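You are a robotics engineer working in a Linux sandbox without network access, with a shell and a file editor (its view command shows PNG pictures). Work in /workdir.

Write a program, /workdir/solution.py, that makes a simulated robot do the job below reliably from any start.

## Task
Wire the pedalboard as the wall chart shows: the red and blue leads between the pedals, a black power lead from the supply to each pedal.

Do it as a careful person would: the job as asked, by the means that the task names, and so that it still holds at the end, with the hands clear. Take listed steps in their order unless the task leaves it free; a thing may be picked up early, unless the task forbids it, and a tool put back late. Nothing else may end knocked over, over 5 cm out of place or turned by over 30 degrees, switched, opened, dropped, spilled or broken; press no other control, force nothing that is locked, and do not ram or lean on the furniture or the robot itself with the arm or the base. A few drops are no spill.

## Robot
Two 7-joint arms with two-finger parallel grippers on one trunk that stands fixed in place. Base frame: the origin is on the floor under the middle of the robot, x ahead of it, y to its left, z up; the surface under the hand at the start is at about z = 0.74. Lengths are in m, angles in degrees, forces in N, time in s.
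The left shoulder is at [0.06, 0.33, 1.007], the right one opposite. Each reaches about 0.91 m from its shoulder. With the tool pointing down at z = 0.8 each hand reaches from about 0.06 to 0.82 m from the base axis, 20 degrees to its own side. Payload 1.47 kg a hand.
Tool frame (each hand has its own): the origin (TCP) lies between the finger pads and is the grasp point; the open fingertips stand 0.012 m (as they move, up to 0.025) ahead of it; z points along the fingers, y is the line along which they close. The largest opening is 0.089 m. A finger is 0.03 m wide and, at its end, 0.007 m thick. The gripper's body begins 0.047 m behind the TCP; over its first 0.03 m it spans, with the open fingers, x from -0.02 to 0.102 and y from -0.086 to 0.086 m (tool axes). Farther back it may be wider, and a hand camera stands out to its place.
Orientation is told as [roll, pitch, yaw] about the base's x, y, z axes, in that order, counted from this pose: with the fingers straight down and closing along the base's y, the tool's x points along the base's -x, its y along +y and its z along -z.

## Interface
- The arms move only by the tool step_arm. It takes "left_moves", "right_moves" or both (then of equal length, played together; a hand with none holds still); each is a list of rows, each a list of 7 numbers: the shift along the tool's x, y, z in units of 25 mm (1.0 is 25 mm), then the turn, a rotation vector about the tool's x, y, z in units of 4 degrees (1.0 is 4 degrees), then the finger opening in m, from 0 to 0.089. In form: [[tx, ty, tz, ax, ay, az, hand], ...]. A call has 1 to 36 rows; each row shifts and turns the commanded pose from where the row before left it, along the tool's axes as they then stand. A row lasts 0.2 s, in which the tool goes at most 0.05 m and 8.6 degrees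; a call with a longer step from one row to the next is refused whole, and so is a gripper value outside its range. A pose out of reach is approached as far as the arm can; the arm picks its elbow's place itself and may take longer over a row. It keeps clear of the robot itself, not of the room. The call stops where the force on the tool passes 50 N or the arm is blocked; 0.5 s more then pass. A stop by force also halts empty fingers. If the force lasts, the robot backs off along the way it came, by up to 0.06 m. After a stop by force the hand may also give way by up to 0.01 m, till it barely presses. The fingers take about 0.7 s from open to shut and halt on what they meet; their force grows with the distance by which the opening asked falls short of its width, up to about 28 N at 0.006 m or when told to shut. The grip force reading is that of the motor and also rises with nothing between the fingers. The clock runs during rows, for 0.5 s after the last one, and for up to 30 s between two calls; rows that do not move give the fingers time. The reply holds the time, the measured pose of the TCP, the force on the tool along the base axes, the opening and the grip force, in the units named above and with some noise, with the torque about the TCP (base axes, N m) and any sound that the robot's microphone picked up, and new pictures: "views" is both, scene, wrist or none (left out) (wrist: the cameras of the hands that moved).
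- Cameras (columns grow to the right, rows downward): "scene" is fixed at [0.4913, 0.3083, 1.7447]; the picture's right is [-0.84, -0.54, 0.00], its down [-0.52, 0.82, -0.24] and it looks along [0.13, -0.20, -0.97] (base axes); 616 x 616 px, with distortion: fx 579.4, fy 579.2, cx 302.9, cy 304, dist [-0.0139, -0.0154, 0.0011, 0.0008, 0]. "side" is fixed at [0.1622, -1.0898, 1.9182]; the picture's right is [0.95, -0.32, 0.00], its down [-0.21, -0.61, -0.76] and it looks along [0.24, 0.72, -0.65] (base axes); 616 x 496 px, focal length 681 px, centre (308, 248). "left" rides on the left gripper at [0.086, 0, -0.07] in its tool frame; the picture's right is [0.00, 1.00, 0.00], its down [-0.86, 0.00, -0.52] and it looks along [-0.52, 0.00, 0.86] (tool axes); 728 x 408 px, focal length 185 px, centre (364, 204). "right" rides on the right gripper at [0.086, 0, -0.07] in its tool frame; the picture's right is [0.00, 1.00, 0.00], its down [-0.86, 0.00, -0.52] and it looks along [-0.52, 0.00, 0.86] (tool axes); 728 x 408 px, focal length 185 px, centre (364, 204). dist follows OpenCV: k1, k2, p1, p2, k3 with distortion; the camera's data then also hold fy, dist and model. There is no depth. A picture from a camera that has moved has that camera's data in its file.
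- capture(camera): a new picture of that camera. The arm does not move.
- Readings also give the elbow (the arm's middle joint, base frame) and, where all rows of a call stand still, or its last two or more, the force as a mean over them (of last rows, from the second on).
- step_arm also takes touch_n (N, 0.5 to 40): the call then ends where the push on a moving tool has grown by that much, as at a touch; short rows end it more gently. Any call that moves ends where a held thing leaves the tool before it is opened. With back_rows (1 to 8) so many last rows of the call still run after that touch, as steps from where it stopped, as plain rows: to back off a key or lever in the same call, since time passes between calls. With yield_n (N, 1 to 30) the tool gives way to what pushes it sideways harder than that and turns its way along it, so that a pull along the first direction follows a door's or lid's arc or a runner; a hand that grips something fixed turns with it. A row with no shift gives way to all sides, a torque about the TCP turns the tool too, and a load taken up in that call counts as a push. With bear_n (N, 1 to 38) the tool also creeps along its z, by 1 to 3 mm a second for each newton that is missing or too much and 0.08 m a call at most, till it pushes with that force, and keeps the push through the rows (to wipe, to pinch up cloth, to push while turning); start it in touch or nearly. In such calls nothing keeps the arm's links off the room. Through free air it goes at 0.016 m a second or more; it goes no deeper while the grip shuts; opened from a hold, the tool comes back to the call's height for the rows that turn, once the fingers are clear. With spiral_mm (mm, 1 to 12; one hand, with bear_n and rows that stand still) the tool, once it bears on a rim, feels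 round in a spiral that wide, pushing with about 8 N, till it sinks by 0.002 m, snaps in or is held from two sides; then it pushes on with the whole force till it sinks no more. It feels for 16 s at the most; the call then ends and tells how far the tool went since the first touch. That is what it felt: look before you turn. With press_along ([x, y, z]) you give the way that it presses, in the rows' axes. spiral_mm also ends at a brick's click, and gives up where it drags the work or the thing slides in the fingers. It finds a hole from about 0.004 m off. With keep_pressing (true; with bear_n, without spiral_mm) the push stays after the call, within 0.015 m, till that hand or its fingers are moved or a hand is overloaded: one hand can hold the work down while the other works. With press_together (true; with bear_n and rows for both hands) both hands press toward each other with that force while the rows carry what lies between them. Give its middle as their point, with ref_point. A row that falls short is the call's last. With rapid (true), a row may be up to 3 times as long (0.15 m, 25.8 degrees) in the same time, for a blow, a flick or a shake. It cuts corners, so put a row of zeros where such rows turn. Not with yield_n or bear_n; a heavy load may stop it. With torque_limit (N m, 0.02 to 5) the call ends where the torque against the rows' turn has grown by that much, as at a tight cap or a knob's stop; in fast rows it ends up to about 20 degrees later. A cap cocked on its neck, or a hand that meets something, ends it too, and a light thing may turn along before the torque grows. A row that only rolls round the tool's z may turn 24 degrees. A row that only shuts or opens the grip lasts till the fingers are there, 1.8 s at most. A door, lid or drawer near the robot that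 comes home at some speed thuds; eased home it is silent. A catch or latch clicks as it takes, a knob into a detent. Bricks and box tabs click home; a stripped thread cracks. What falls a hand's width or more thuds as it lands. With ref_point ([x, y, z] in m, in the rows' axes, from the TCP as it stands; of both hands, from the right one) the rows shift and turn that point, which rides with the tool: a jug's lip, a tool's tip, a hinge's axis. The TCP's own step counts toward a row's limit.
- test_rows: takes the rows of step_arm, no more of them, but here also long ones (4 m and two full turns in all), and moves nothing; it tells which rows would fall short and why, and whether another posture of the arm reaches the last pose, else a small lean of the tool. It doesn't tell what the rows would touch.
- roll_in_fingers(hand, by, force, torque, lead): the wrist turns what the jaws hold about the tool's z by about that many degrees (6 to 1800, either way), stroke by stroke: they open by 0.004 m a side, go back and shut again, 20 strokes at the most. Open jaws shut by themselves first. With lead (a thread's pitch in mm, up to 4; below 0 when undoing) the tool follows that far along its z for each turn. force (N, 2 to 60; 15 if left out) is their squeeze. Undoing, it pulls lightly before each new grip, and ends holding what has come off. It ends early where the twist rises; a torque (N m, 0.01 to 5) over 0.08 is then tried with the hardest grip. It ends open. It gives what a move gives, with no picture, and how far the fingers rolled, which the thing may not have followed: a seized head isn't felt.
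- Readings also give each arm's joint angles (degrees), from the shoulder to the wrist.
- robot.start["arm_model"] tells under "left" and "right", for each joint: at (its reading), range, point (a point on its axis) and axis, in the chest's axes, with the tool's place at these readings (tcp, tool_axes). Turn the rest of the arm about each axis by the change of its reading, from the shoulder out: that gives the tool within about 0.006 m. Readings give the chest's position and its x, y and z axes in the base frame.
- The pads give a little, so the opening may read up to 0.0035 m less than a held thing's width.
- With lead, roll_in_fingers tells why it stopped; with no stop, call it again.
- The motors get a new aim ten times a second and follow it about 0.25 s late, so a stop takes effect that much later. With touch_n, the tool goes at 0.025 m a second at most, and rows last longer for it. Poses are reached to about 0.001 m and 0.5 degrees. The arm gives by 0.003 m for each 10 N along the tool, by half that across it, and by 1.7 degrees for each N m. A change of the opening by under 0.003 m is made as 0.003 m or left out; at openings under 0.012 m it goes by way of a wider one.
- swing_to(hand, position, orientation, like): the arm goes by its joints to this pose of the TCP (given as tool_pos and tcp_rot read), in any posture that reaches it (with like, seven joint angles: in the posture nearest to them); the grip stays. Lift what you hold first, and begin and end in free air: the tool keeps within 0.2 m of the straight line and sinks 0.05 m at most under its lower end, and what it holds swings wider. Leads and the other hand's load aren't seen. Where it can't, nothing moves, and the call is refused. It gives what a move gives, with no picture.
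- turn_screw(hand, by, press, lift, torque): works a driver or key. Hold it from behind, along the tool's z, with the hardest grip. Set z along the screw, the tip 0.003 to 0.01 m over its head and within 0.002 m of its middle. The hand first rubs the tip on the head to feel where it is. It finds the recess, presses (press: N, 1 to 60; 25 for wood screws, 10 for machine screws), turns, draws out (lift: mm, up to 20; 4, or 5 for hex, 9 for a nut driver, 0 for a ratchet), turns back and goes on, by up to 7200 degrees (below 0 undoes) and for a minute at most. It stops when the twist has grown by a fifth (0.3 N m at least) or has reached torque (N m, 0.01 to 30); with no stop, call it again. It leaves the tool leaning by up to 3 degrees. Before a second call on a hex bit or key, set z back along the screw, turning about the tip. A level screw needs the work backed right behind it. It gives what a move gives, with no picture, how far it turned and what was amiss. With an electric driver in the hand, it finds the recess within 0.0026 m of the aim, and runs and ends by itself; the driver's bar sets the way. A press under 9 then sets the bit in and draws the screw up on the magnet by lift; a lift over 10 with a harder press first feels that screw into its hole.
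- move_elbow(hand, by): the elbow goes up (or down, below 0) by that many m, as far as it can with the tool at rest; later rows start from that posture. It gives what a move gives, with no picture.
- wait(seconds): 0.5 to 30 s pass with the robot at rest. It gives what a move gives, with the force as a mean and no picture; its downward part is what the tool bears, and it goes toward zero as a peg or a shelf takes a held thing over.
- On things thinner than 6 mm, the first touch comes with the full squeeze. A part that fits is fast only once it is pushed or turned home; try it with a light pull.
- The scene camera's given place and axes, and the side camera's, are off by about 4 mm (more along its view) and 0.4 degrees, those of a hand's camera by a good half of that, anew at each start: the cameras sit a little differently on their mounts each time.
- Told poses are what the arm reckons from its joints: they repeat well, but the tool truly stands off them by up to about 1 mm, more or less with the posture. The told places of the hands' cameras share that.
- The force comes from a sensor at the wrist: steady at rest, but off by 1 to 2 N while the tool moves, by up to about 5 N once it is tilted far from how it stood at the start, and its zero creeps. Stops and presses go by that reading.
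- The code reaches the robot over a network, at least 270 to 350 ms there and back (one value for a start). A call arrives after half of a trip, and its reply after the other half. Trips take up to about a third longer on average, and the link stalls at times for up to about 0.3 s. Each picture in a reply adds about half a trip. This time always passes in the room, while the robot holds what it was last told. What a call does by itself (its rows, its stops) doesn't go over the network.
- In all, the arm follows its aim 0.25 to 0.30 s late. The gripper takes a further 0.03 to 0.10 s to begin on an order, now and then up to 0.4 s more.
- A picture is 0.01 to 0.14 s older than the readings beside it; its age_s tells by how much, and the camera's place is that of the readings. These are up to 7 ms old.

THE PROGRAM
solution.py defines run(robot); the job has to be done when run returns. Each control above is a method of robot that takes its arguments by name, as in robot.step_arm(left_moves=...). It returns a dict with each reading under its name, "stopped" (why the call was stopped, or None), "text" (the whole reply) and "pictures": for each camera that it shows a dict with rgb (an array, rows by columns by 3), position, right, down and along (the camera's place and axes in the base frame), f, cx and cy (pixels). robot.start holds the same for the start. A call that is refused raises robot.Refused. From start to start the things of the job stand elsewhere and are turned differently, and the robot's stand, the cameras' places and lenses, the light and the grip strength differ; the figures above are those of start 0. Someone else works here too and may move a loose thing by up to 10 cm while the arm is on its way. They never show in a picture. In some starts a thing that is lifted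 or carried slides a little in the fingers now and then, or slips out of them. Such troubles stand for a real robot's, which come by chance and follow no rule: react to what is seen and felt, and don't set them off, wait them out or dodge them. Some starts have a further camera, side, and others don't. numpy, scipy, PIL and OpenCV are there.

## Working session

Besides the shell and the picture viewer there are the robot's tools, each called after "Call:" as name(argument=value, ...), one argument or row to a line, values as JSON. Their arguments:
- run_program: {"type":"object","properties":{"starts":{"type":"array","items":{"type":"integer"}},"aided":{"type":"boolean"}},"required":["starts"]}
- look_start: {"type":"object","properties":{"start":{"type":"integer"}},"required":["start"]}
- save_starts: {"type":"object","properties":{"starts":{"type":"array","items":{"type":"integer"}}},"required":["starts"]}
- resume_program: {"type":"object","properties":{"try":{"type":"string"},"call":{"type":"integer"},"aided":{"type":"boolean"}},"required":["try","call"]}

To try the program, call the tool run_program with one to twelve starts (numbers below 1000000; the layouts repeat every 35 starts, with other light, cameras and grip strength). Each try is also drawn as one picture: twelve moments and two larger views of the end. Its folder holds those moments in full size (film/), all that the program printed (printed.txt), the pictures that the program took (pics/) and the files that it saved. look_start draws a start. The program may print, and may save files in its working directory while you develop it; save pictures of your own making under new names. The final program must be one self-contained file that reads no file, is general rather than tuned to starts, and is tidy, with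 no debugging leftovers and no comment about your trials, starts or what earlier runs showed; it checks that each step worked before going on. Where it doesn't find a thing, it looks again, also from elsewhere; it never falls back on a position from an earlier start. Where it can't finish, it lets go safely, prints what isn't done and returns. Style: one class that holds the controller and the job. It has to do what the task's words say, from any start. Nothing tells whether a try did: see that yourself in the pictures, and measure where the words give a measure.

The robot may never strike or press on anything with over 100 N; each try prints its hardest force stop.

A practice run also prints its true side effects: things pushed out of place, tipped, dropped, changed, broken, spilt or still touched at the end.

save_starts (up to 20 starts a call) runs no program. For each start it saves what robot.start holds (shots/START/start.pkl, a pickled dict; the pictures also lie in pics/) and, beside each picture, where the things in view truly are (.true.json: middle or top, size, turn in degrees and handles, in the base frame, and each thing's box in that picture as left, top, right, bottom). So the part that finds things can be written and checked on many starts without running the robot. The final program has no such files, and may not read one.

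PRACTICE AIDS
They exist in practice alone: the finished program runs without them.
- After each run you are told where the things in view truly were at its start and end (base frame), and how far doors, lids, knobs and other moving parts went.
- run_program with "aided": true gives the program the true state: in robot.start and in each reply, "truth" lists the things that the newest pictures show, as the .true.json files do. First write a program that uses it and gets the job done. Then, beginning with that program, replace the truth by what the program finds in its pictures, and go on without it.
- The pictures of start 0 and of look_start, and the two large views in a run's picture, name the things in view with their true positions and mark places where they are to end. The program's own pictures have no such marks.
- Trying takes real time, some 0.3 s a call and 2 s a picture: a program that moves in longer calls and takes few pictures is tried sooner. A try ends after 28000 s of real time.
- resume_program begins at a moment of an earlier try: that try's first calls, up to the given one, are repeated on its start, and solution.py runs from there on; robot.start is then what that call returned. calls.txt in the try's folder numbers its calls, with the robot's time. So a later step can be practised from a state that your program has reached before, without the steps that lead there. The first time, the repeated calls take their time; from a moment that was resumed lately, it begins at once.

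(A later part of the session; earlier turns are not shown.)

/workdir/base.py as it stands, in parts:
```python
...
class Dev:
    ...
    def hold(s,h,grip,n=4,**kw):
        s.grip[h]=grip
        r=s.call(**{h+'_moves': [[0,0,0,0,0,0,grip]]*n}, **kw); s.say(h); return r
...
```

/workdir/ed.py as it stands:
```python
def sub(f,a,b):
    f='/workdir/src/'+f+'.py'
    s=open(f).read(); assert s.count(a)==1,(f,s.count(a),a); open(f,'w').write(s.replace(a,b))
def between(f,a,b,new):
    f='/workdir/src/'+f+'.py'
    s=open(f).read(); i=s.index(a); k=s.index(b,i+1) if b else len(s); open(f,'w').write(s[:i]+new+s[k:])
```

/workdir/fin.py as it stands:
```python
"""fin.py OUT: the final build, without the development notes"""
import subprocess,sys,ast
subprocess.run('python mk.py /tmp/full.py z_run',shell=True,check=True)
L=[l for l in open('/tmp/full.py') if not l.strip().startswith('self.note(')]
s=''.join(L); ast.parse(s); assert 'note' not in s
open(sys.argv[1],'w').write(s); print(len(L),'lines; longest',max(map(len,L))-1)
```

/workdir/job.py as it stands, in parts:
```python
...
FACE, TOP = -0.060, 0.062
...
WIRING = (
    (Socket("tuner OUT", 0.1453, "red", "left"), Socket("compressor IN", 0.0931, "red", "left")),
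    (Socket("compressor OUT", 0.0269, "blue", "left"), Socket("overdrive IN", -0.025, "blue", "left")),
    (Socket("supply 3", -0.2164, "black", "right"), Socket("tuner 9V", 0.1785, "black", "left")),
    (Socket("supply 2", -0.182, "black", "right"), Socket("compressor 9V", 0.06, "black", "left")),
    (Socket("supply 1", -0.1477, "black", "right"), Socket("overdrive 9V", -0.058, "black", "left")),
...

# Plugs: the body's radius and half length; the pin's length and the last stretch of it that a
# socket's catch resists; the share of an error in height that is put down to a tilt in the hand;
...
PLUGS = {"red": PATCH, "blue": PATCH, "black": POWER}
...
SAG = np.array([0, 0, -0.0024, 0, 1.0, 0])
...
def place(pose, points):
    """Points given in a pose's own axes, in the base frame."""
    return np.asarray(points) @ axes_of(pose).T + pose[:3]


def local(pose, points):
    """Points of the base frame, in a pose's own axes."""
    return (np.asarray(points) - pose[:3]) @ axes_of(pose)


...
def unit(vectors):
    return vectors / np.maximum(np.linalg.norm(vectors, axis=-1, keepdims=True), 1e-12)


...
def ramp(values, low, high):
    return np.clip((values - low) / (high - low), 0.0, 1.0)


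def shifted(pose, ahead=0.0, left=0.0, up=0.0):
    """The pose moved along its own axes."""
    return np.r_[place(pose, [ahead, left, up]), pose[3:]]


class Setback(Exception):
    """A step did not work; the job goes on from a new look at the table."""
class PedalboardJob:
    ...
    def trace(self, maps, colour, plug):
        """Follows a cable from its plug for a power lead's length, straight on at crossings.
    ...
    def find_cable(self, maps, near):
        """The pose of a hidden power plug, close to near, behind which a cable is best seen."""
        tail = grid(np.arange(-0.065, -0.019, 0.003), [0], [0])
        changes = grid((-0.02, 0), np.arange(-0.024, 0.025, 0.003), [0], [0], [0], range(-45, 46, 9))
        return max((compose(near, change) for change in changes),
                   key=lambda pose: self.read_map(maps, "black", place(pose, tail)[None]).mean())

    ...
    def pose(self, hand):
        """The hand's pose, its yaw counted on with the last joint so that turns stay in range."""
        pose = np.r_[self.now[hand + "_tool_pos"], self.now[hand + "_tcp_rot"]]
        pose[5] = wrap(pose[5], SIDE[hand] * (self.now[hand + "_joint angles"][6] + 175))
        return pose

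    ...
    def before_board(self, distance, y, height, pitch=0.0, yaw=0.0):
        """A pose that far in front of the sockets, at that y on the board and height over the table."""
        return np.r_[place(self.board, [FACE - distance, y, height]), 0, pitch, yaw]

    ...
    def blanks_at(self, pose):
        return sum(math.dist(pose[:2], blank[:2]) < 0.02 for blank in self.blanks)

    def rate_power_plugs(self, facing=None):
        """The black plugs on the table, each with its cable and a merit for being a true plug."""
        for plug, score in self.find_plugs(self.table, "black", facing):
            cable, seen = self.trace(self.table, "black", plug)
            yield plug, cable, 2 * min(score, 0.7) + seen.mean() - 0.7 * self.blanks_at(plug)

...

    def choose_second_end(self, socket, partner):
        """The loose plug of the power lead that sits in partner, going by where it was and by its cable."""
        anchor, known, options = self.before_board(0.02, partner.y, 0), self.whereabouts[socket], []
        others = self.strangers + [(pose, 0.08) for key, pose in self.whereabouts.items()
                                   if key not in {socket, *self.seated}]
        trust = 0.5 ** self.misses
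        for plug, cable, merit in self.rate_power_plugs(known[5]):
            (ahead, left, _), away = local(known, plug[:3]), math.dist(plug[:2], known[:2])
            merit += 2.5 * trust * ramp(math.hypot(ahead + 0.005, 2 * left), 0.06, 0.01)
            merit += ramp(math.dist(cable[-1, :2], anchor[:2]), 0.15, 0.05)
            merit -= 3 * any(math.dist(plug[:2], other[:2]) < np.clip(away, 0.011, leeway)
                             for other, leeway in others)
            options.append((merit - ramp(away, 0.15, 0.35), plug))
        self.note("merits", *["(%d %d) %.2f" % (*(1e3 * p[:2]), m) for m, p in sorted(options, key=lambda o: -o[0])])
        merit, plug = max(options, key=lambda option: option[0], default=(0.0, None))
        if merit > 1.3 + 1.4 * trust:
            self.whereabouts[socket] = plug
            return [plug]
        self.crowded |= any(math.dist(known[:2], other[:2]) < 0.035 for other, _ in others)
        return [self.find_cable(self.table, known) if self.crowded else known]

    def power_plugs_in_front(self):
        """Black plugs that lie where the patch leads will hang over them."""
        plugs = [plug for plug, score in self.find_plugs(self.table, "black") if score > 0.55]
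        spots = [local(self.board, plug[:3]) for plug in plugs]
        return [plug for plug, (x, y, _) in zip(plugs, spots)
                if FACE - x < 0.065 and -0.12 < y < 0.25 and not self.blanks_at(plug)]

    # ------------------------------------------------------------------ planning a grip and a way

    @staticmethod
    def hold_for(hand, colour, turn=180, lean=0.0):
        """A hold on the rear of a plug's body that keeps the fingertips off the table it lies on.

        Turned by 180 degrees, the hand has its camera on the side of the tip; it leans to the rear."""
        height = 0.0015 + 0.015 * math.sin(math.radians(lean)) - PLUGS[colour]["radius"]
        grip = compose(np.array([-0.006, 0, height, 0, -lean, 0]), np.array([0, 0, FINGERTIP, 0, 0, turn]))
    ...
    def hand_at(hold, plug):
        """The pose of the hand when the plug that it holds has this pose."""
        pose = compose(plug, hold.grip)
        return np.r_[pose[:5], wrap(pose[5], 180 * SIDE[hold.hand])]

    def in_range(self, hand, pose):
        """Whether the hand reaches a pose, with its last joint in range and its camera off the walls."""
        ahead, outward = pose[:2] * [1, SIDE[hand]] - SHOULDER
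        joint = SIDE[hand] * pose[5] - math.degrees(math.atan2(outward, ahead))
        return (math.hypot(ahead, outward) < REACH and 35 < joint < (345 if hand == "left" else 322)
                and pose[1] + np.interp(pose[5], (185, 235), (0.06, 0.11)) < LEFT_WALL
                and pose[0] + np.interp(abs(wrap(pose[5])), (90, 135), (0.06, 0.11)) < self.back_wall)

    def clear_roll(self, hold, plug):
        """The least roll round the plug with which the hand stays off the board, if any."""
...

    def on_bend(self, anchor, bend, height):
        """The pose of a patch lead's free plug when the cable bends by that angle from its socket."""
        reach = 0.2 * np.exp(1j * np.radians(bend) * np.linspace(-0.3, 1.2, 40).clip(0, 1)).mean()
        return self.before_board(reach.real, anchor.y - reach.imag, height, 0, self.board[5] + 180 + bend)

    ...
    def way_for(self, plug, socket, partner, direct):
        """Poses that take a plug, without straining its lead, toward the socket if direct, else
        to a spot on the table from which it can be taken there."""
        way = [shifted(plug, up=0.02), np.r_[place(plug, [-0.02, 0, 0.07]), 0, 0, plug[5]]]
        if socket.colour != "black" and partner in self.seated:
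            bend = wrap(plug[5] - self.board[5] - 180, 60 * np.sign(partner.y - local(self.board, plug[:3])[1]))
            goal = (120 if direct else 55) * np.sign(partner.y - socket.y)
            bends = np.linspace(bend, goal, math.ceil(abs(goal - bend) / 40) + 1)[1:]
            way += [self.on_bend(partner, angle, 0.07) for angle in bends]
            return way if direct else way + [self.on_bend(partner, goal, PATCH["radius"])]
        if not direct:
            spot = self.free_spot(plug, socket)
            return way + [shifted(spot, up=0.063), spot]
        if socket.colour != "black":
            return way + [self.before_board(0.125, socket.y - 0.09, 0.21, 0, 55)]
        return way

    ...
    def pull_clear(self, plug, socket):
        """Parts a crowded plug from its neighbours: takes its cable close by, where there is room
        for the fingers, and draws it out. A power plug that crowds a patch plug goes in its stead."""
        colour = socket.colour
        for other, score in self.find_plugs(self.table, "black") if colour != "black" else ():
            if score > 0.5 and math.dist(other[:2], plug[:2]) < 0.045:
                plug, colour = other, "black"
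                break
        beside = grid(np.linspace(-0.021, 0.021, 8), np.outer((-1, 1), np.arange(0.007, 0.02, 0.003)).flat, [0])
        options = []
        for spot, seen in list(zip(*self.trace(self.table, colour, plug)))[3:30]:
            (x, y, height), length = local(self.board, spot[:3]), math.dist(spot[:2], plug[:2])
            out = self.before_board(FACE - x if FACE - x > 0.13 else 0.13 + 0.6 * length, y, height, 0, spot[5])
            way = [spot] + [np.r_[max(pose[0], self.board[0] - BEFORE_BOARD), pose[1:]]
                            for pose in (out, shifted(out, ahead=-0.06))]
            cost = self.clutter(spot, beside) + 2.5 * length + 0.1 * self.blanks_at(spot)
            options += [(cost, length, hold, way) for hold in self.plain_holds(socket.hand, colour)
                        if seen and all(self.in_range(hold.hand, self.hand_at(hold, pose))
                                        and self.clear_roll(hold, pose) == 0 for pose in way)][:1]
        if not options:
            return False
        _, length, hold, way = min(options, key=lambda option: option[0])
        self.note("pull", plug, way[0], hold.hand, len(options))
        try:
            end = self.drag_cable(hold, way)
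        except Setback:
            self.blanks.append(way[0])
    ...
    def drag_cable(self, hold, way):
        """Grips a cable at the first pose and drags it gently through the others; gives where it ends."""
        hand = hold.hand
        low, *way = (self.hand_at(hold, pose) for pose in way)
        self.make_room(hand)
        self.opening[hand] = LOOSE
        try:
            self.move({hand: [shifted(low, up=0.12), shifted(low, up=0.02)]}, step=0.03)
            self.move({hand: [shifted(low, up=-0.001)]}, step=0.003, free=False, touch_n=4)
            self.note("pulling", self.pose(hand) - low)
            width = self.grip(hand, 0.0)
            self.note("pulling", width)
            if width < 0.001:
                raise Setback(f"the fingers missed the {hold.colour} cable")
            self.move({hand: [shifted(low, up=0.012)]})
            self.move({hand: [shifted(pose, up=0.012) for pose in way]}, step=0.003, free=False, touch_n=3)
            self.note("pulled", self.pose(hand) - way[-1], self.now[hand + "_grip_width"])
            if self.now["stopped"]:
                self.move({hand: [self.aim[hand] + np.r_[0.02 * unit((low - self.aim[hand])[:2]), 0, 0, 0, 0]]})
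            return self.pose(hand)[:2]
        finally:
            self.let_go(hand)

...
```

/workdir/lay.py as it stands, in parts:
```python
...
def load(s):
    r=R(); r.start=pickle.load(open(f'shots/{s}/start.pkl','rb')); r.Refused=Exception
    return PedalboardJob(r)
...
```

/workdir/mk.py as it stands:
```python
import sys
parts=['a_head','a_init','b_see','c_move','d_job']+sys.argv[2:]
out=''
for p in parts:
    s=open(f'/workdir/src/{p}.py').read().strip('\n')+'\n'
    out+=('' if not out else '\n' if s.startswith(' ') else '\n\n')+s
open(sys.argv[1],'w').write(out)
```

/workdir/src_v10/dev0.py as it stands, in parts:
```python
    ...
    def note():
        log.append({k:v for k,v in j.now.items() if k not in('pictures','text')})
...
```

```bash
cd /workdir && cp -r src src_v11 && python - <<'E'
from ed import *
between('d_job','    def choose_second_end(','    # ------------------------------------------------------------------ planning a grip','''    def choose_second_end(self, socket, partner):
        """The loose plug of the power lead that sits in partner, going by where it was and by where
        the cable, followed either way for its length, comes to an end."""
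        known, trust, options = self.whereabouts[socket], 0.5 ** self.misses, []
        anchor = self.before_board(0.016, partner.y, POWER["radius"], 0, self.board[5])
        lead, seen = self.trace(self.table, "black", anchor)
        end = lead[-1] + [0, 0, 0, 0, 0, 180]
        others = self.strangers + [(pose, 0.08) for key, pose in self.whereabouts.items()
                                   if key not in {socket, *self.seated}]
        for plug, cable, merit in self.rate_power_plugs(known[5]):
            (ahead, left, _), away = local(known, plug[:3]), math.dist(plug[:2], known[:2])
            merit += 2.5 * trust * ramp(math.hypot(ahead + 0.005, 2 * left), 0.06, 0.01)
            merit += 2 * ramp(math.dist(plug[:2], end[:2]), 0.02, 0.008)
            merit += ramp(math.dist(cable[-1, :2], anchor[:2]), 0.07, 0.03)
            merit -= 3 * any(math.dist(plug[:2], other[:2]) < np.clip(away, 0.011, leeway)
                             for other, leeway in others)
            options.append((merit - ramp(away, 0.15, 0.35), plug))
        self.note("merits", end, seen.mean(), *["(%d %d) %.2f" % (*(1e3 * p[:2]), m) for m, p in sorted(options, key=lambda o: -o[0])])
        merit, plug = max(options, key=lambda option: option[0], default=(0.0, None))
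        if merit > max(2.7 - 0.25 * self.misses, 1.3):
            self.whereabouts[socket] = plug
            return [plug]
        if self.misses and seen.mean() > 0.95 and not self.blanks_at(end):
            return [end]
        self.crowded |= any(math.dist(known[:2], other[:2]) < 0.035 for other, _ in others)
        return [self.find_cable(self.table, known) if self.crowded else known]

    def power_plugs_in_front(self):
        """Black plugs that lie where the patch leads will hang over them."""
        plugs = [plug for plug, _, merit in self.rate_power_plugs() if merit > 1.75]
        spots = [local(self.board, plug[:3]) for plug in plugs]
        return [plug for plug, (x, y, _) in zip(plugs, spots) if FACE - x < 0.065 and -0.12 < y < 0.25]

''')
sub('d_job','''    def on_bend(self, anchor, bend, height):''','''    def loop_gap(self, pose):
        """How far a pose lies, seen from above, outside the loops in which finished patch leads hang."""
        x, y, _ = local(self.board, pose[:3])
        middles = [(one.y + other.y) / 2 for one, other in WIRING[:2] if {one, other} <= self.seated]
        return min((math.hypot(max(FACE - x - 0.056, 0), y - middle) - 0.03 for middle in middles), default=1.0)

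    def on_bend(self, anchor, bend, height):''')
sub('d_job','''        to a spot on the table from which it can be taken there."""
        way = [shifted(plug, up=0.02), np.r_[place(plug, [-0.02, 0, 0.07]), 0, 0, plug[5]]]
''','''        to a spot on the table from which it can be taken there.

        A cable that runs under a patch lead's loop is drawn out from there before it is lifted."""
        way = [shifted(plug, up=0.02)]
        if socket.colour == "black" and self.loop_gap(shifted(plug, ahead=-0.05)) < 0.005:
            way.append(way[0] - [0.08, 0, 0, 0, 0, 0])
        way.append(np.r_[place(way[-1], [-0.02, 0, 0.05]), 0, 0, plug[5]])
''')
sub('d_job','''        for spot, seen in list(zip(*self.trace(self.table, colour, plug)))[3:30]:
''','''        for spot, seen in list(zip(*self.trace(self.table, colour, plug)))[3:45]:
            if not seen or self.loop_gap(spot) < 0.028:
                continue
''')
sub('d_job','''                        if seen and all(self.in_range(hold.hand, self.hand_at(hold, pose))
                                        and self.clear_roll(hold, pose) == 0 for pose in way)][:1]''','''                        if all(self.in_range(hold.hand, self.hand_at(hold, pose))
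                               and self.clear_roll(hold, pose) == 0 for pose in way)][:1]''')
sub('d_job','''            if width < 0.001:
                raise Setback(f"the fingers missed the {hold.colour} cable")
''','''            if not 0.001 < width < PLUGS[hold.colour]["cable"] + 0.001:
                raise Setback(f"the grip on the {hold.colour} cable is {1000 * width:.1f} mm wide")
''')
sub('d_job','np.outer((-1, 1), np.arange(0.007, 0.02, 0.003)).flat','np.outer((-1, 1), np.arange(0.005, 0.02, 0.003)).flat')
between('a_head','# Plugs: the body','PLUGS = ','''# Plugs: the cable's thickness; the body's radius and half length; the pin's length and the last
# stretch of it that a socket's catch resists; the share of an error in height that is put down to a
# tilt in the hand; the share of SAG that a push makes up for; the pull beyond which the plug is left
# standing part way in; for each push in turn, the share of the catch that it goes for and how much
# higher it aims.
PATCH = dict(cable=0.0045, radius=0.007, half=0.015, pin=0.030, catch=0.012, tilt=0.75, sag=1.0, pull=6,
             pushes=((1.0, 0.0), (0.5, 0.0), (0.5, 0.0)))
POWER = dict(cable=0.003, radius=0.006, half=0.013, pin=0.009, catch=0.0045, tilt=0.4, sag=0.5, pull=25,
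             pushes=((1.0, 0.0), (0.5, 0.0018), (0.5, -0.0018)))
''')
E
python mk.py job.py && python fin.py final.py && python lint.py final.py && cat > tl4.py <<'E'
from sv import *
import pickle,collections
R=pickle.load(open('second.pkl','rb')); j=J(); S={b.name:(a,b) for a,b in WIRING}; C=collections.Counter()
rng=np.random.default_rng(0)
for run,s,n,name,true,B,M in R:
    if (run,s)==(42,556): continue
    j.board=B; j.table={'black':M['black'].astype('f4'),'corner':M['corner']}; a,b=S[name]
    for mode,misses in (('known',0),('lost',0),('lost',1),('lost',2),('lost',3)):
        if mode=='lost' and misses==0: off=np.r_[0.08*unit(rng.normal(size=2)),0,0,0,0]
        j.blanks=[]; j.strangers=[]; j.misses=misses; j.crowded=False; j.seated={a}; j.whereabouts={b:true+(0 if mode=='known' else off)}
        k=j.whereabouts[b]; p=j.choose_second_end(b,a)[0]
        res='true' if math.dist(p[:2],true[:2])<0.015 else 'known' if p is k else 'other' if j.whereabouts[b] is p else 'end'
        C[mode,misses,res]+=1
        if mode=='known' and res!='true': print(run,s,n,name,true.round(3),p.round(3))
for k in sorted(C): print(k,C[k])
E
time timeout 570 python tl4.py
```

```text
1196 lines; longest 112
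unused global run
unused def run
unused def __init__
unused local search_board row
undefined []
41 468 238 tuner 9V [ 0.43  0.23  0.75  0.    0.   72.  ] [  0.42   0.28   0.75   0.     0.   102.  ]
('known', 0, 'other') 1
('known', 0, 'true') 204
('lost', 0, 'known') 27
('lost', 0, 'other') 8
('lost', 0, 'true') 170
('lost', 1, 'end') 13
('lost', 1, 'known') 12
('lost', 1, 'other') 7
('lost', 1, 'true') 173
('lost', 2, 'end') 3
('lost', 2, 'known') 2
('lost', 2, 'other') 16
('lost', 2, 'true') 184
('lost', 3, 'known') 1
('lost', 3, 'other') 18
('lost', 3, 'true') 186
real	5m54.908s
user	6m14.678s
sys	0m12.602s
```

```bash
cd /workdir && python mk.py solution.py dev1 && tail -5 solution.py
```

```text
def run(robot):
    job = PedalboardJob(Logged(robot))
    job.work()
    print("time", job.now["time_s"])
```

Call:
run_program(
  starts=[721,701,704,707,710,713,716,719,722,725,728,731],
)

```text
start 721: the program ran to its end; ended at 786 s after 316 calls; force stops 0; side effects: none; picture: runs/046_start721/film.png
truly, at the start (base frame, m): red patch lead middle [0.613, 0.319, 0.744]; red patch plug middle [0.602, 0.426, 0.747], turned 4.0 degrees; red patch plug middle [0.623, 0.211, 0.747], turned -173.0 degrees; blue patch lead middle [0.585, -0.008, 0.744]; blue patch plug middle [0.6, 0.099, 0.747], turned -10.0 degrees; blue patch plug middle [0.57, -0.115, 0.747], turned -14.0 degrees; power lead middle [0.608, 0.076, 0.742]; power plug middle [0.605, 0.332, 0.746], turned -1.0 degrees; power plug middle [0.609, -0.18, 0.746], turned -180.0 degrees; power lead middle [0.542, 0.077, 0.742]; power plug middle [0.556, 0.332, 0.746], turned -3.0 degrees; power plug middle [0.525, -0.179, 0.746], turned 177.0 degrees; power lead middle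 [0.472, 0.157, 0.742]; power plug middle [0.488, 0.412, 0.746], turned -4.0 degrees; power plug middle [0.454, -0.098, 0.746], turned 176.0 degrees; pedalboard middle [0.728, 0.124, 0.778], turned -87.0 degrees
truly, at the end (base frame, m): red patch lead middle [0.596, 0.234, 0.777]; red patch plug middle [0.663, 0.216, 0.782], turned 92.0 degrees; red patch plug middle [0.661, 0.268, 0.782], turned 93.0 degrees; blue patch lead middle [0.601, 0.116, 0.777]; blue patch plug middle [0.666, 0.15, 0.782], turned -84.0 degrees; blue patch plug middle [0.668, 0.098, 0.782], turned -88.0 degrees; power lead middle [0.58, 0.1, 0.757]; power plug middle [0.652, 0.3, 0.782], turned -85.0 degrees; power plug middle [0.667, -0.093, 0.782], turned -130.0 degrees; power lead middle [0.54, 0.049, 0.757]; power plug middle [0.656, 0.183, 0.782], turned -80.0 degrees; power plug middle [0.666, -0.059, 0.782], turned 96.0 degrees; power lead middle [0.531, 0.013, 0.758]; power plug middle [0.661, 0.065, 0.782], turned -84.0 degrees; power plug middle [0.664, -0.025, 0.782], turned -101.0 degrees; polishing cloth middle [0.598, -0.315, 0.752], its own corners [[0.548, -0.215, 0.742], [0.492, -0.389, 0.741], [0.696, -0.408, 0.741], [0.689, -0.222, 0.741]], 44% lying open
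All ten plugs are home.
time 785.6

start 701: the program ran to its end; ended at 704 s after 287 calls; force stops 1, the hardest at 50 N; side effects: none; picture: runs/046_start701/film.png
truly, at the start (base frame, m): red patch lead middle [0.564, 0.319, 0.744]; red patch plug middle [0.57, 0.427, 0.747], turned -5.0 degrees; red patch plug middle [0.558, 0.211, 0.747], turned -9.0 degrees; blue patch lead middle [0.569, -0.058, 0.744]; blue patch plug middle [0.569, 0.05, 0.747], turned -2.0 degrees; blue patch plug middle [0.569, -0.166, 0.747], turned -5.0 degrees; power lead middle [0.544, 0.17, 0.742]; power plug middle [0.529, 0.425, 0.746], turned 3.0 degrees; power plug middle [0.555, -0.085, 0.746], turned -177.0 degrees; power lead middle [0.442, 0.1, 0.742]; power plug middle [0.453, 0.355, 0.746], turned -3.0 degrees; power plug middle [0.428, -0.156, 0.746], turned 177.0 degrees; power lead middle [0.383, 0.07, 0.742]; power plug middle [0.374, 0.325, 0.746], turned 2.0 degrees; power plug middle [0.389, -0.186, 0.746], turned -178.0 degrees; polishing cloth middle [0.547, -0.315, 0.752], its own corners [[0.498, -0.215, 0.742], [0.442, -0.39, 0.741], [0.646, -0.408, 0.741], [0.639, -0.222, 0.741]], 44% lying open
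truly, at the end (base frame, m): red patch lead middle [0.539, 0.263, 0.777]; red patch plug middle [0.606, 0.244, 0.782], turned 91.0 degrees; red patch plug middle [0.605, 0.296, 0.782], turned 96.0 degrees; blue patch lead middle [0.542, 0.145, 0.778]; blue patch plug middle [0.608, 0.178, 0.782], turned -87.0 degrees; blue patch plug middle [0.609, 0.126, 0.782], turned -88.0 degrees; power lead middle [0.522, 0.129, 0.756]; power plug middle [0.596, 0.329, 0.782], turned -84.0 degrees; power plug middle [0.606, -0.065, 0.782], turned -144.0 degrees; power lead middle [0.48, 0.08, 0.757]; power plug middle [0.599, 0.211, 0.782], turned -86.0 degrees; power plug middle [0.605, -0.031, 0.782], turned -98.0 degrees; power lead middle [0.473, 0.033, 0.758]; power plug middle [0.602, 0.093, 0.782], turned 90.0 degrees; power plug middle [0.604, 0.003, 0.782], turned 102.0 degrees; polishing cloth middle [0.547, -0.315, 0.752], its own corners [[0.498, -0.215, 0.742], [0.442, -0.39, 0.741], [0.646, -0.408, 0.741], [0.639, -0.222, 0.741]], 44% lying open
Setback: the left arm was stopped (stopped (left hand): the force on the tool passed its limit at 50 N (the readings are from after the stop); the commanded pose is now the measured one)
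All ten plugs are home.
time 704.0

start 704: the program ran to its end; ended at 692 s after 286 calls; force stops 0; side effects: none; picture: runs/046_start704/film.png
truly, at the start (base frame, m): red patch lead middle [0.534, 0.32, 0.744]; red patch plug middle [0.526, 0.428, 0.747], turned 2.0 degrees; red patch plug middle [0.543, 0.212, 0.747], turned 0.0 degrees; blue patch lead middle [0.546, -0.069, 0.744]; blue patch plug middle [0.548, 0.039, 0.747], turned -3.0 degrees; blue patch plug middle [0.544, -0.177, 0.747], turned -7.0 degrees; power lead middle [0.472, 0.169, 0.742]; power plug middle [0.476, 0.425, 0.746], turned -1.0 degrees; power plug middle [0.467, -0.087, 0.746], turned 179.0 degrees; power lead middle [0.497, 0.099, 0.742]; power plug middle [0.505, 0.354, 0.746], turned -2.0 degrees; power plug middle [0.488, -0.157, 0.746], turned 178.0 degrees; power lead middle [0.401, 0.019, 0.742]; power plug middle [0.39, 0.275, 0.746], turned 2.0 degrees; power plug middle [0.409, -0.237, 0.746], turned -178.0 degrees; pedalboard middle [0.672, 0.08, 0.778], turned -93.0 degrees
truly, at the end (base frame, m): red patch lead middle [0.547, 0.2, 0.777]; red patch plug middle [0.612, 0.177, 0.782], turned 88.0 degrees; red patch plug middle [0.615, 0.229, 0.782], turned 89.0 degrees; blue patch lead middle [0.542, 0.083, 0.777]; blue patch plug middle [0.61, 0.111, 0.782], turned 80.0 degrees; blue patch plug middle [0.607, 0.059, 0.782], turned -93.0 degrees; power lead middle [0.521, 0.067, 0.756]; power plug middle [0.608, 0.262, 0.782], turned -73.0 degrees; power plug middle [0.591, -0.131, 0.782], turned 89.0 degrees; power lead middle [0.476, 0.023, 0.757]; power plug middle [0.603, 0.144, 0.782], turned -91.0 degrees; power plug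 middle [0.592, -0.098, 0.782], turned -100.0 degrees; power lead middle [0.465, -0.026, 0.759]; power plug middle [0.598, 0.026, 0.782], turned -92.0 degrees; power plug middle [0.594, -0.064, 0.782], turned 96.0 degrees; polishing cloth middle [0.548, -0.315, 0.752], its own corners [[0.498, -0.215, 0.742], [0.442, -0.389, 0.741], [0.646, -0.408, 0.741], [0.639, -0.222, 0.741]], 44% lying open
All ten plugs are home.
time 691.7

start 707: the program ran to its end; ended at 687 s after 295 calls; force stops 0; side effects: none; picture: runs/046_start707/film.png
truly, at the start (base frame, m): red patch lead middle [0.626, 0.314, 0.744]; red patch plug middle [0.617, 0.422, 0.747], turned 2.0 degrees; red patch plug middle [0.634, 0.207, 0.747], turned -1.0 degrees; blue patch lead middle [0.626, -0.073, 0.744]; blue patch plug middle [0.62, 0.034, 0.747], turned 1.0 degrees; blue patch plug middle [0.632, -0.181, 0.747], turned -2.0 degrees; power lead middle [0.581, 0.077, 0.742]; power plug middle [0.583, 0.333, 0.746], turned -1.0 degrees; power plug middle [0.577, -0.179, 0.746], turned 179.0 degrees; power lead middle [0.496, 0.127, 0.742]; power plug middle [0.534, 0.38, 0.746], turned -9.0 degrees; power plug middle [0.455, -0.126, 0.746], turned 171.0 degrees; power lead middle [0.502, 0.006, 0.743]; power plug middle [0.513, 0.261, 0.746], turned -9.0 degrees; power plug middle [0.487, -0.249, 0.746], turned 177.0 degrees; pedalboard middle [0.739, 0.123, 0.778], turned -87.0 degrees
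truly, at the end (base frame, m): red patch lead middle [0.604, 0.231, 0.777]; red patch plug middle [0.671, 0.214, 0.782], turned 94.0 degrees; red patch plug middle [0.668, 0.266, 0.782], turned 94.0 degrees; blue patch lead middle [0.611, 0.113, 0.777]; blue patch plug middle [0.675, 0.148, 0.782], turned 87.0 degrees; blue patch plug middle [0.678, 0.096, 0.782], turned -88.0 degrees; power lead middle [0.59, 0.097, 0.756]; power plug middle [0.658, 0.298, 0.782], turned -85.0 degrees; power plug middle [0.681, -0.095, 0.782], turned -93.0 degrees; power lead middle [0.543, 0.01, 0.759]; power plug middle [0.672, 0.063, 0.782], turned -86.0 degrees; power plug middle [0.677, -0.027, 0.782], turned -93.0 degrees; power lead middle [0.552, 0.044, 0.758]; power plug middle [0.665, 0.181, 0.782], turned -88.0 degrees; power plug middle [0.679, -0.061, 0.782], turned 100.0 degrees; polishing cloth middle [0.648, -0.315, 0.752], its own corners [[0.598, -0.215, 0.742], [0.542, -0.389, 0.741], [0.746, -0.408, 0.741], [0.739, -0.222, 0.741]], 44% lying open
All ten plugs are home.
time 686.4

start 710: the program ran to its end; ended at 740 s after 294 calls; force stops 0; side effects: none; picture: runs/046_start710/film.png
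truly, at the start (base frame, m): red patch lead middle [0.587, 0.387, 0.744]; red patch plug middle [0.595, 0.495, 0.747], turned -7.0 degrees; red patch plug middle [0.579, 0.279, 0.747], turned -10.0 degrees; blue patch lead middle [0.584, 0.083, 0.744]; blue patch plug middle [0.577, 0.191, 0.747], turned 1.0 degrees; blue patch plug middle [0.59, -0.025, 0.747], turned -2.0 degrees; power lead middle [0.517, 0.162, 0.742]; power plug middle [0.494, 0.416, 0.746], turned 5.0 degrees; power plug middle [0.536, -0.093, 0.746], turned -175.0 degrees; power lead middle [0.449, 0.267, 0.742]; power plug middle [0.441, 0.523, 0.746], turned 1.0 degrees; power plug middle [0.454, 0.011, 0.746], turned -179.0 degrees; power lead middle [0.383, 0.114, 0.742]; power plug middle [0.378, 0.369, 0.746], turned 1.0 degrees; power plug middle [0.385, -0.142, 0.746], turned -179.0 degrees; polishing cloth middle [0.547, -0.215, 0.752], its own corners [[0.498, -0.115, 0.742], [0.442, -0.29, 0.741], [0.646, -0.308, 0.741], [0.639, -0.122, 0.741]], 44% lying open
truly, at the end (base frame, m): red patch lead middle [0.567, 0.292, 0.777]; red patch plug middle [0.634, 0.321, 0.782], turned -93.0 degrees; blue patch lead middle [0.563, 0.174, 0.777]; blue patch plug middle [0.63, 0.203, 0.782], turned 73.0 degrees; blue patch plug middle [0.629, 0.151, 0.782], turned -92.0 degrees; power lead middle [0.541, 0.159, 0.757]; power plug middle [0.627, 0.354, 0.782], turned -89.0 degrees; power plug middle [0.614, -0.039, 0.782], turned -98.0 degrees; power lead middle [0.498, 0.112, 0.757]; power plug middle [0.623, 0.236, 0.782], turned -86.0 degrees; power plug middle [0.615, -0.006, 0.782], turned -129.0 degrees; power lead middle [0.487, 0.067, 0.758]; power plug middle [0.619, 0.118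, 0.781], turned -85.0 degrees; power plug middle [0.617, 0.028, 0.782], turned -94.0 degrees; pedalboard middle [0.697, 0.172, 0.778], turned -92.0 degrees; polishing cloth middle [0.547, -0.215, 0.752], its own corners [[0.498, -0.115, 0.742], [0.442, -0.29, 0.741], [0.646, -0.308, 0.741], [0.639, -0.122, 0.741]], 44% lying open
All ten plugs are home.
time 739.9

start 713: the program ran to its end; ended at 695 s after 286 calls; force stops 0; side effects: none; picture: runs/046_start713/film.png
truly, at the start (base frame, m): red patch lead middle [0.537, 0.346, 0.744]; red patch plug middle [0.559, 0.452, 0.747], turned -14.0 degrees; red patch plug middle [0.514, 0.241, 0.747], turned -20.0 degrees; blue patch lead middle [0.546, -0.028, 0.744]; blue patch plug middle [0.567, 0.078, 0.747], turned -13.0 degrees; blue patch plug middle [0.526, -0.134, 0.747], turned -16.0 degrees; power lead middle [0.476, 0.137, 0.742]; power plug middle [0.475, 0.39, 0.746], turned 5.0 degrees; power plug middle [0.468, -0.116, 0.746], turned 179.0 degrees; power lead middle [0.485, 0.202, 0.743]; power plug middle [0.439, 0.453, 0.746], turned 7.0 degrees; power plug middle [0.5, -0.049, 0.746], turned 167.0 degrees; power lead middle [0.387, 0.12, 0.742]; power plug middle [0.375, 0.376, 0.746], turned 3.0 degrees; power plug middle [0.397, -0.135, 0.746], turned -178.0 degrees; pedalboard middle [0.662, 0.139, 0.778], turned -90.0 degrees
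truly, at the end (base frame, m): red patch lead middle [0.529, 0.254, 0.777]; red patch plug middle [0.596, 0.233, 0.782], turned 90.0 degrees; red patch plug middle [0.595, 0.286, 0.782], turned 92.0 degrees; blue patch lead middle [0.53, 0.137, 0.777]; blue patch plug middle [0.596, 0.168, 0.782], turned 88.0 degrees; blue patch plug middle [0.596, 0.115, 0.782], turned 93.0 degrees; power lead middle [0.466, 0.073, 0.757]; power plug middle [0.587, 0.201, 0.782], turned -85.0 degrees; power plug middle [0.589, -0.041, 0.782], turned 101.0 degrees; power lead middle [0.509, 0.12, 0.757]; power plug middle [0.587, 0.318, 0.782], turned -81.0 degrees; power plug middle [0.589, -0.075, 0.782], turned 92.0 degrees; power lead middle [0.457, 0.029, 0.758]; power plug middle [0.588, 0.083, 0.782], turned -83.0 degrees; power plug middle [0.588, -0.007, 0.782], turned -98.0 degrees; polishing cloth middle [0.547, -0.265, 0.752], its own corners [[0.498, -0.165, 0.742], [0.442, -0.34, 0.741], [0.646, -0.358, 0.741], [0.639, -0.172, 0.741]], 44% lying open
All ten plugs are home.
time 695.2

start 716: the program ran to its end; ended at 740 s after 295 calls; force stops 0; side effects: none; picture: runs/046_start716/film.png
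truly, at the start (base frame, m): red patch lead middle [0.58, 0.283, 0.744]; red patch plug middle [0.58, 0.391, 0.747], turned -3.0 degrees; red patch plug middle [0.58, 0.175, 0.747], turned -5.0 degrees; blue patch lead middle [0.586, -0.029, 0.744]; blue patch plug middle [0.596, 0.078, 0.747], turned -8.0 degrees; blue patch plug middle [0.575, -0.137, 0.747], turned -11.0 degrees; power lead middle [0.531, 0.049, 0.742]; power plug middle [0.555, 0.303, 0.746], turned -6.0 degrees; power plug middle [0.505, -0.206, 0.746], turned 174.0 degrees; power lead middle [0.478, 0.029, 0.742]; power plug middle [0.535, 0.277, 0.746], turned -23.0 degrees; power plug middle [0.448, -0.224, 0.746], turned 174.0 degrees; power lead middle [0.475, 0.181, 0.743]; power plug middle [0.486, 0.436, 0.746], turned -4.0 degrees; power plug middle [0.463, -0.074, 0.746], turned -180.0 degrees
truly, at the end (base frame, m): red patch lead middle [0.612, 0.264, 0.778]; red patch plug middle [0.678, 0.241, 0.782], turned 88.0 degrees; red patch plug middle [0.68, 0.294, 0.782], turned -99.0 degrees; blue patch lead middle [0.609, 0.146, 0.778]; blue patch plug middle [0.676, 0.176, 0.782], turned -90.0 degrees; blue patch plug middle [0.674, 0.123, 0.782], turned -92.0 degrees; power lead middle [0.587, 0.131, 0.757]; power plug middle [0.673, 0.326, 0.782], turned -88.0 degrees; power plug middle [0.66, -0.067, 0.782], turned -102.0 degrees; power lead middle [0.544, 0.083, 0.758]; power plug middle [0.669, 0.209, 0.782], turned -86.0 degrees; power plug middle [0.661, -0.033, 0.782], turned 138.0 degrees; power lead middle [0.534, 0.035, 0.757]; power plug middle [0.665, 0.091, 0.782], turned -87.0 degrees; power plug middle [0.662, 0.001, 0.781], turned 97.0 degrees; polishing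 cloth middle [0.597, -0.315, 0.752], its own corners [[0.548, -0.215, 0.742], [0.492, -0.39, 0.741], [0.696, -0.408, 0.741], [0.689, -0.222, 0.741]], 44% lying open
All ten plugs are home.
time 739.7

start 719: the program ran to its end; ended at 775 s after 302 calls; force stops 1, the hardest at 50 N; side effects: none; picture: runs/046_start719/film.png
truly, at the start (base frame, m): red patch lead middle [0.465, 0.3, 0.744]; red patch plug middle [0.466, 0.408, 0.747], turned -3.0 degrees; red patch plug middle [0.464, 0.192, 0.747], turned -6.0 degrees; blue patch lead middle [0.472, -0.032, 0.744]; blue patch plug middle [0.465, 0.076, 0.747], turned 1.0 degrees; blue patch plug middle [0.478, -0.139, 0.747], turned -2.0 degrees; power lead middle [0.434, 0.132, 0.742]; power plug middle [0.424, 0.388, 0.746], turned 2.0 degrees; power plug middle [0.442, -0.123, 0.746], turned -178.0 degrees; power lead middle [0.339, 0.097, 0.742]; power plug middle [0.372, 0.341, 0.746], turned -1.0 degrees; power plug middle [0.299, -0.143, 0.746], turned -167.0 degrees; power lead middle [0.324, 0.016, 0.743]; power plug middle [0.342, 0.267, 0.746], turned -24.0 degrees; power plug middle [0.303, -0.238, 0.746], turned 170.0 degrees; pedalboard middle [0.628, 0.096, 0.778], turned -94.0 degrees
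truly, at the end (base frame, m): red patch lead middle [0.507, 0.221, 0.777]; red patch plug middle [0.571, 0.195, 0.782], turned 86.0 degrees; red patch plug middle [0.575, 0.247, 0.782], turned 88.0 degrees; blue patch lead middle [0.498, 0.104, 0.777]; blue patch plug middle [0.566, 0.13, 0.782], turned 84.0 degrees; blue patch plug middle [0.563, 0.078, 0.782], turned 87.0 degrees; power lead middle [0.476, 0.089, 0.756]; power plug middle [0.569, 0.281, 0.782], turned -86.0 degrees; power plug middle [0.54, -0.112, 0.782], turned 97.0 degrees; power lead middle [0.431, 0.049, 0.757]; power plug middle [0.561, 0.163, 0.782], turned -90.0 degrees; power plug middle [0.542, -0.078, 0.782], turned 108.0 degrees; power lead middle [0.42, -0.014, 0.758]; power plug middle [0.552, 0.045, 0.782], turned -92.0 degrees; power plug middle [0.545, -0.044, 0.782], turned 102.0 degrees; polishing cloth middle [0.498, -0.315, 0.752], its own corners [[0.448, -0.215, 0.742], [0.392, -0.39, 0.741], [0.596, -0.408, 0.741], [0.589, -0.222, 0.741]], 44% lying open
All ten plugs are home.
time 774.8

start 722: the program ran to its end; ended at 745 s after 321 calls; force stops 1, the hardest at 50 N; side effects: none; picture: runs/046_start722/film.png
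truly, at the start (base frame, m): red patch lead middle [0.597, 0.326, 0.744]; red patch plug middle [0.607, 0.434, 0.747], turned -8.0 degrees; red patch plug middle [0.586, 0.219, 0.747], turned -11.0 degrees; blue patch lead middle [0.588, -0.035, 0.744]; blue patch plug middle [0.57, 0.072, 0.747], turned 7.0 degrees; blue patch plug middle [0.605, -0.141, 0.747], turned 4.0 degrees; power lead middle [0.559, 0.157, 0.742]; power plug middle [0.557, 0.413, 0.746], turned 0.0 degrees; power plug middle [0.559, -0.098, 0.746], turned -180.0 degrees; power lead middle [0.461, 0.08, 0.742]; power plug middle [0.469, 0.335, 0.746], turned -2.0 degrees; power plug middle [0.45, -0.176, 0.746], turned 178.0 degrees; power lead middle [0.457, 0.125, 0.743]; power plug middle [0.424, 0.378, 0.746], turned 9.0 degrees; power plug middle [0.498, -0.128, 0.746], turned -172.0 degrees; polishing cloth middle [0.598, -0.265, 0.752], its own corners [[0.548, -0.165, 0.742], [0.492, -0.339, 0.741], [0.696, -0.358, 0.741], [0.689, -0.172, 0.741]], 44% lying open
truly, at the end (base frame, m): red patch lead middle [0.584, 0.272, 0.777]; red patch plug middle [0.651, 0.256, 0.782], turned 94.0 degrees; red patch plug middle [0.648, 0.308, 0.782], turned -88.0 degrees; blue patch lead middle [0.593, 0.155, 0.777]; blue patch plug middle [0.657, 0.191, 0.782], turned 84.0 degrees; blue patch plug middle [0.66, 0.138, 0.782], turned -86.0 degrees; power lead middle [0.573, 0.137, 0.757]; power plug middle [0.638, 0.34, 0.782], turned -84.0 degrees; power plug middle [0.666, -0.052, 0.782], turned -89.0 degrees; power lead middle [0.533, 0.091, 0.757]; power plug middle [0.646, 0.223, 0.782], turned -85.0 degrees; power plug middle [0.663, -0.019, 0.782], turned -91.0 degrees; power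 lead middle [0.535, 0.076, 0.757]; power plug middle [0.654, 0.105, 0.782], turned -83.0 degrees; power plug middle [0.661, 0.015, 0.782], turned -86.0 degrees; polishing cloth middle [0.598, -0.265, 0.752], its own corners [[0.548, -0.165, 0.742], [0.492, -0.339, 0.741], [0.697, -0.358, 0.741], [0.689, -0.172, 0.741]], 44% lying open
Setback: the plug did not snap into compressor IN
All ten plugs are home.
time 745.2

start 725: the program ran to its end; ended at 758 s after 310 calls; force stops 0; side effects: none; picture: runs/046_start725/film.png
truly, at the start (base frame, m): red patch lead middle [0.595, 0.278, 0.744]; red patch plug middle [0.578, 0.385, 0.747], turned 7.0 degrees; red patch plug middle [0.611, 0.171, 0.747], turned 4.0 degrees; blue patch lead middle [0.607, -0.041, 0.744]; blue patch plug middle [0.614, 0.067, 0.747], turned -6.0 degrees; blue patch plug middle [0.601, -0.149, 0.747], turned -9.0 degrees; power lead middle [0.516, 0.051, 0.742]; power plug middle [0.525, 0.306, 0.746], turned -2.0 degrees; power plug middle [0.504, -0.205, 0.746], turned 178.0 degrees; power lead middle [0.492, 0.126, 0.742]; power plug middle [0.506, 0.381, 0.746], turned -3.0 degrees; power plug middle [0.475, -0.13, 0.746], turned 177.0 degrees; power lead middle [0.433, -0.023, 0.742]; power plug middle [0.433, 0.233, 0.746], turned 0.0 degrees; power plug middle [0.432, -0.279, 0.746], turned 180.0 degrees; polishing cloth middle [0.598, -0.315, 0.752], its own corners [[0.548, -0.215, 0.742], [0.492, -0.389, 0.741], [0.696, -0.408, 0.741], [0.689, -0.222, 0.741]], 44% lying open
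truly, at the end (base frame, m): red patch lead middle [0.598, 0.224, 0.777]; red patch plug middle [0.663, 0.2, 0.782], turned 87.0 degrees; red patch plug middle [0.666, 0.252, 0.782], turned -127.0 degrees; blue patch lead middle [0.592, 0.106, 0.777]; blue patch plug middle [0.66, 0.134, 0.782], turned -89.0 degrees; blue patch plug middle [0.657, 0.082, 0.782], turned -93.0 degrees; power lead middle [0.57, 0.092, 0.757]; power plug middle [0.659, 0.285, 0.782], turned -91.0 degrees; power plug middle [0.64, -0.108, 0.782], turned -94.0 degrees; power lead middle [0.526, 0.047, 0.757]; power plug middle [0.653, 0.168, 0.782], turned -92.0 degrees; power plug middle [0.641, -0.074, 0.782], turned -98.0 degrees; power lead middle [0.515, -0.005, 0.758]; power plug middle [0.647, 0.05, 0.782], turned -88.0 degrees; power plug middle [0.643, -0.04, 0.782], turned -97.0 degrees; polishing cloth middle [0.598, -0.315, 0.752], its own corners [[0.548, -0.215, 0.742], [0.492, -0.389, 0.741], [0.696, -0.408, 0.741], [0.689, -0.222, 0.741]], 44% lying open
All ten plugs are home.
time 758.1

start 728: the program ran to its end; ended at 828 s after 337 calls; force stops 0; side effects: none; picture: runs/046_start728/film.png
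truly, at the start (base frame, m): red patch lead middle [0.606, 0.274, 0.744]; red patch plug middle [0.61, 0.382, 0.747], turned -4.0 degrees; red patch plug middle [0.602, 0.166, 0.747], turned -8.0 degrees; blue patch lead middle [0.564, 0.008, 0.744]; blue patch plug middle [0.559, 0.116, 0.747], turned 1.0 degrees; blue patch plug middle [0.572, -0.099, 0.747], turned -173.0 degrees; power lead middle [0.547, 0.077, 0.742]; power plug middle [0.533, 0.332, 0.746], turned 3.0 degrees; power plug middle [0.559, -0.179, 0.746], turned -177.0 degrees; power lead middle [0.476, 0.06, 0.743]; power plug middle [0.404, 0.303, 0.746], turned 14.0 degrees; power plug middle [0.504, -0.193, 0.746], turned -178.0 degrees; power lead middle [0.489, 0.167, 0.742]; power plug middle [0.507, 0.42, 0.746], turned -7.0 degrees; power plug middle [0.445, -0.084, 0.746], turned 176.0 degrees; pedalboard middle [0.719, 0.152, 0.778], turned -90.0 degrees
truly, at the end (base frame, m): red patch lead middle [0.598, 0.269, 0.777]; red patch plug middle [0.664, 0.246, 0.782], turned 87.0 degrees; red patch plug middle [0.665, 0.299, 0.782], turned -92.0 degrees; blue patch lead middle [0.597, 0.15, 0.777]; blue patch plug middle [0.664, 0.181, 0.782], turned -88.0 degrees; blue patch plug middle [0.663, 0.128, 0.782], turned -90.0 degrees; power lead middle [0.575, 0.135, 0.757]; power plug middle [0.657, 0.331, 0.782], turned -87.0 degrees; power plug middle [0.653, -0.062, 0.782], turned -96.0 degrees; power lead middle [0.534, 0.07, 0.76]; power plug middle [0.655, 0.096, 0.782], turned 90.0 degrees; power plug middle [0.654, 0.006, 0.782], turned -78.0 degrees; power lead middle [0.532, 0.091, 0.758]; power plug middle [0.656, 0.214, 0.782], turned -88.0 degrees; power plug middle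 [0.654, -0.028, 0.782], turned 97.0 degrees; polishing cloth middle [0.598, -0.315, 0.752], its own corners [[0.548, -0.215, 0.742], [0.492, -0.389, 0.741], [0.696, -0.408, 0.741], [0.689, -0.222, 0.741]], 44% lying open
Setback: the plug did not snap into tuner OUT
All ten plugs are home.
time 828.2

start 731: the program ran to its end; ended at 750 s after 304 calls; force stops 0; side effects: none; picture: runs/046_start731/film.png
truly, at the start (base frame, m): red patch lead middle [0.544, 0.313, 0.744]; red patch plug middle [0.548, 0.421, 0.747], turned -5.0 degrees; red patch plug middle [0.539, 0.205, 0.747], turned -8.0 degrees; blue patch lead middle [0.549, -0.039, 0.744]; blue patch plug middle [0.548, 0.069, 0.747], turned -2.0 degrees; blue patch plug middle [0.55, -0.147, 0.747], turned -5.0 degrees; power lead middle [0.452, 0.054, 0.742]; power plug middle [0.472, 0.309, 0.746], turned -3.0 degrees; power plug middle [0.427, -0.201, 0.746], turned 176.0 degrees; power lead middle [0.451, 0.13, 0.743]; power plug middle [0.463, 0.385, 0.746], turned -2.0 degrees; power plug middle [0.442, -0.125, 0.746], turned 176.0 degrees; power lead middle [0.365, 0.14, 0.742]; power plug middle [0.377, 0.396, 0.746], turned -3.0 degrees; power plug middle [0.351, -0.115, 0.746], turned 177.0 degrees; pedalboard middle [0.668, 0.136, 0.778], turned -83.0 degrees
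truly, at the end (base frame, m): red patch lead middle [0.526, 0.236, 0.777]; red patch plug middle [0.594, 0.223, 0.782], turned 96.0 degrees; red patch plug middle [0.588, 0.275, 0.782], turned -102.0 degrees; blue patch lead middle [0.539, 0.119, 0.777]; blue patch plug middle [0.602, 0.157, 0.782], turned -73.0 degrees; blue patch plug middle [0.608, 0.105, 0.782], turned -84.0 degrees; power lead middle [0.517, 0.1, 0.757]; power plug middle [0.576, 0.306, 0.782], turned -80.0 degrees; power plug middle [0.621, -0.085, 0.782], turned -89.0 degrees; power lead middle [0.506, 0.084, 0.758]; power plug middle [0.59, 0.189, 0.782], turned 97.0 degrees; power plug middle [0.618, -0.051, 0.782], turned 95.0 degrees; power lead middle [0.478, 0.01, 0.758]; power plug middle [0.603, 0.072, 0.782], turned -80.0 degrees; power plug middle [0.614, -0.018, 0.782], turned -88.0 degrees; polishing cloth middle [0.548, -0.315, 0.752], its own corners [[0.498, -0.215, 0.742], [0.442, -0.389, 0.741], [0.646, -0.408, 0.741], [0.639, -0.222, 0.741]], 44% lying open
All ten plugs are home.
time 749.6
```

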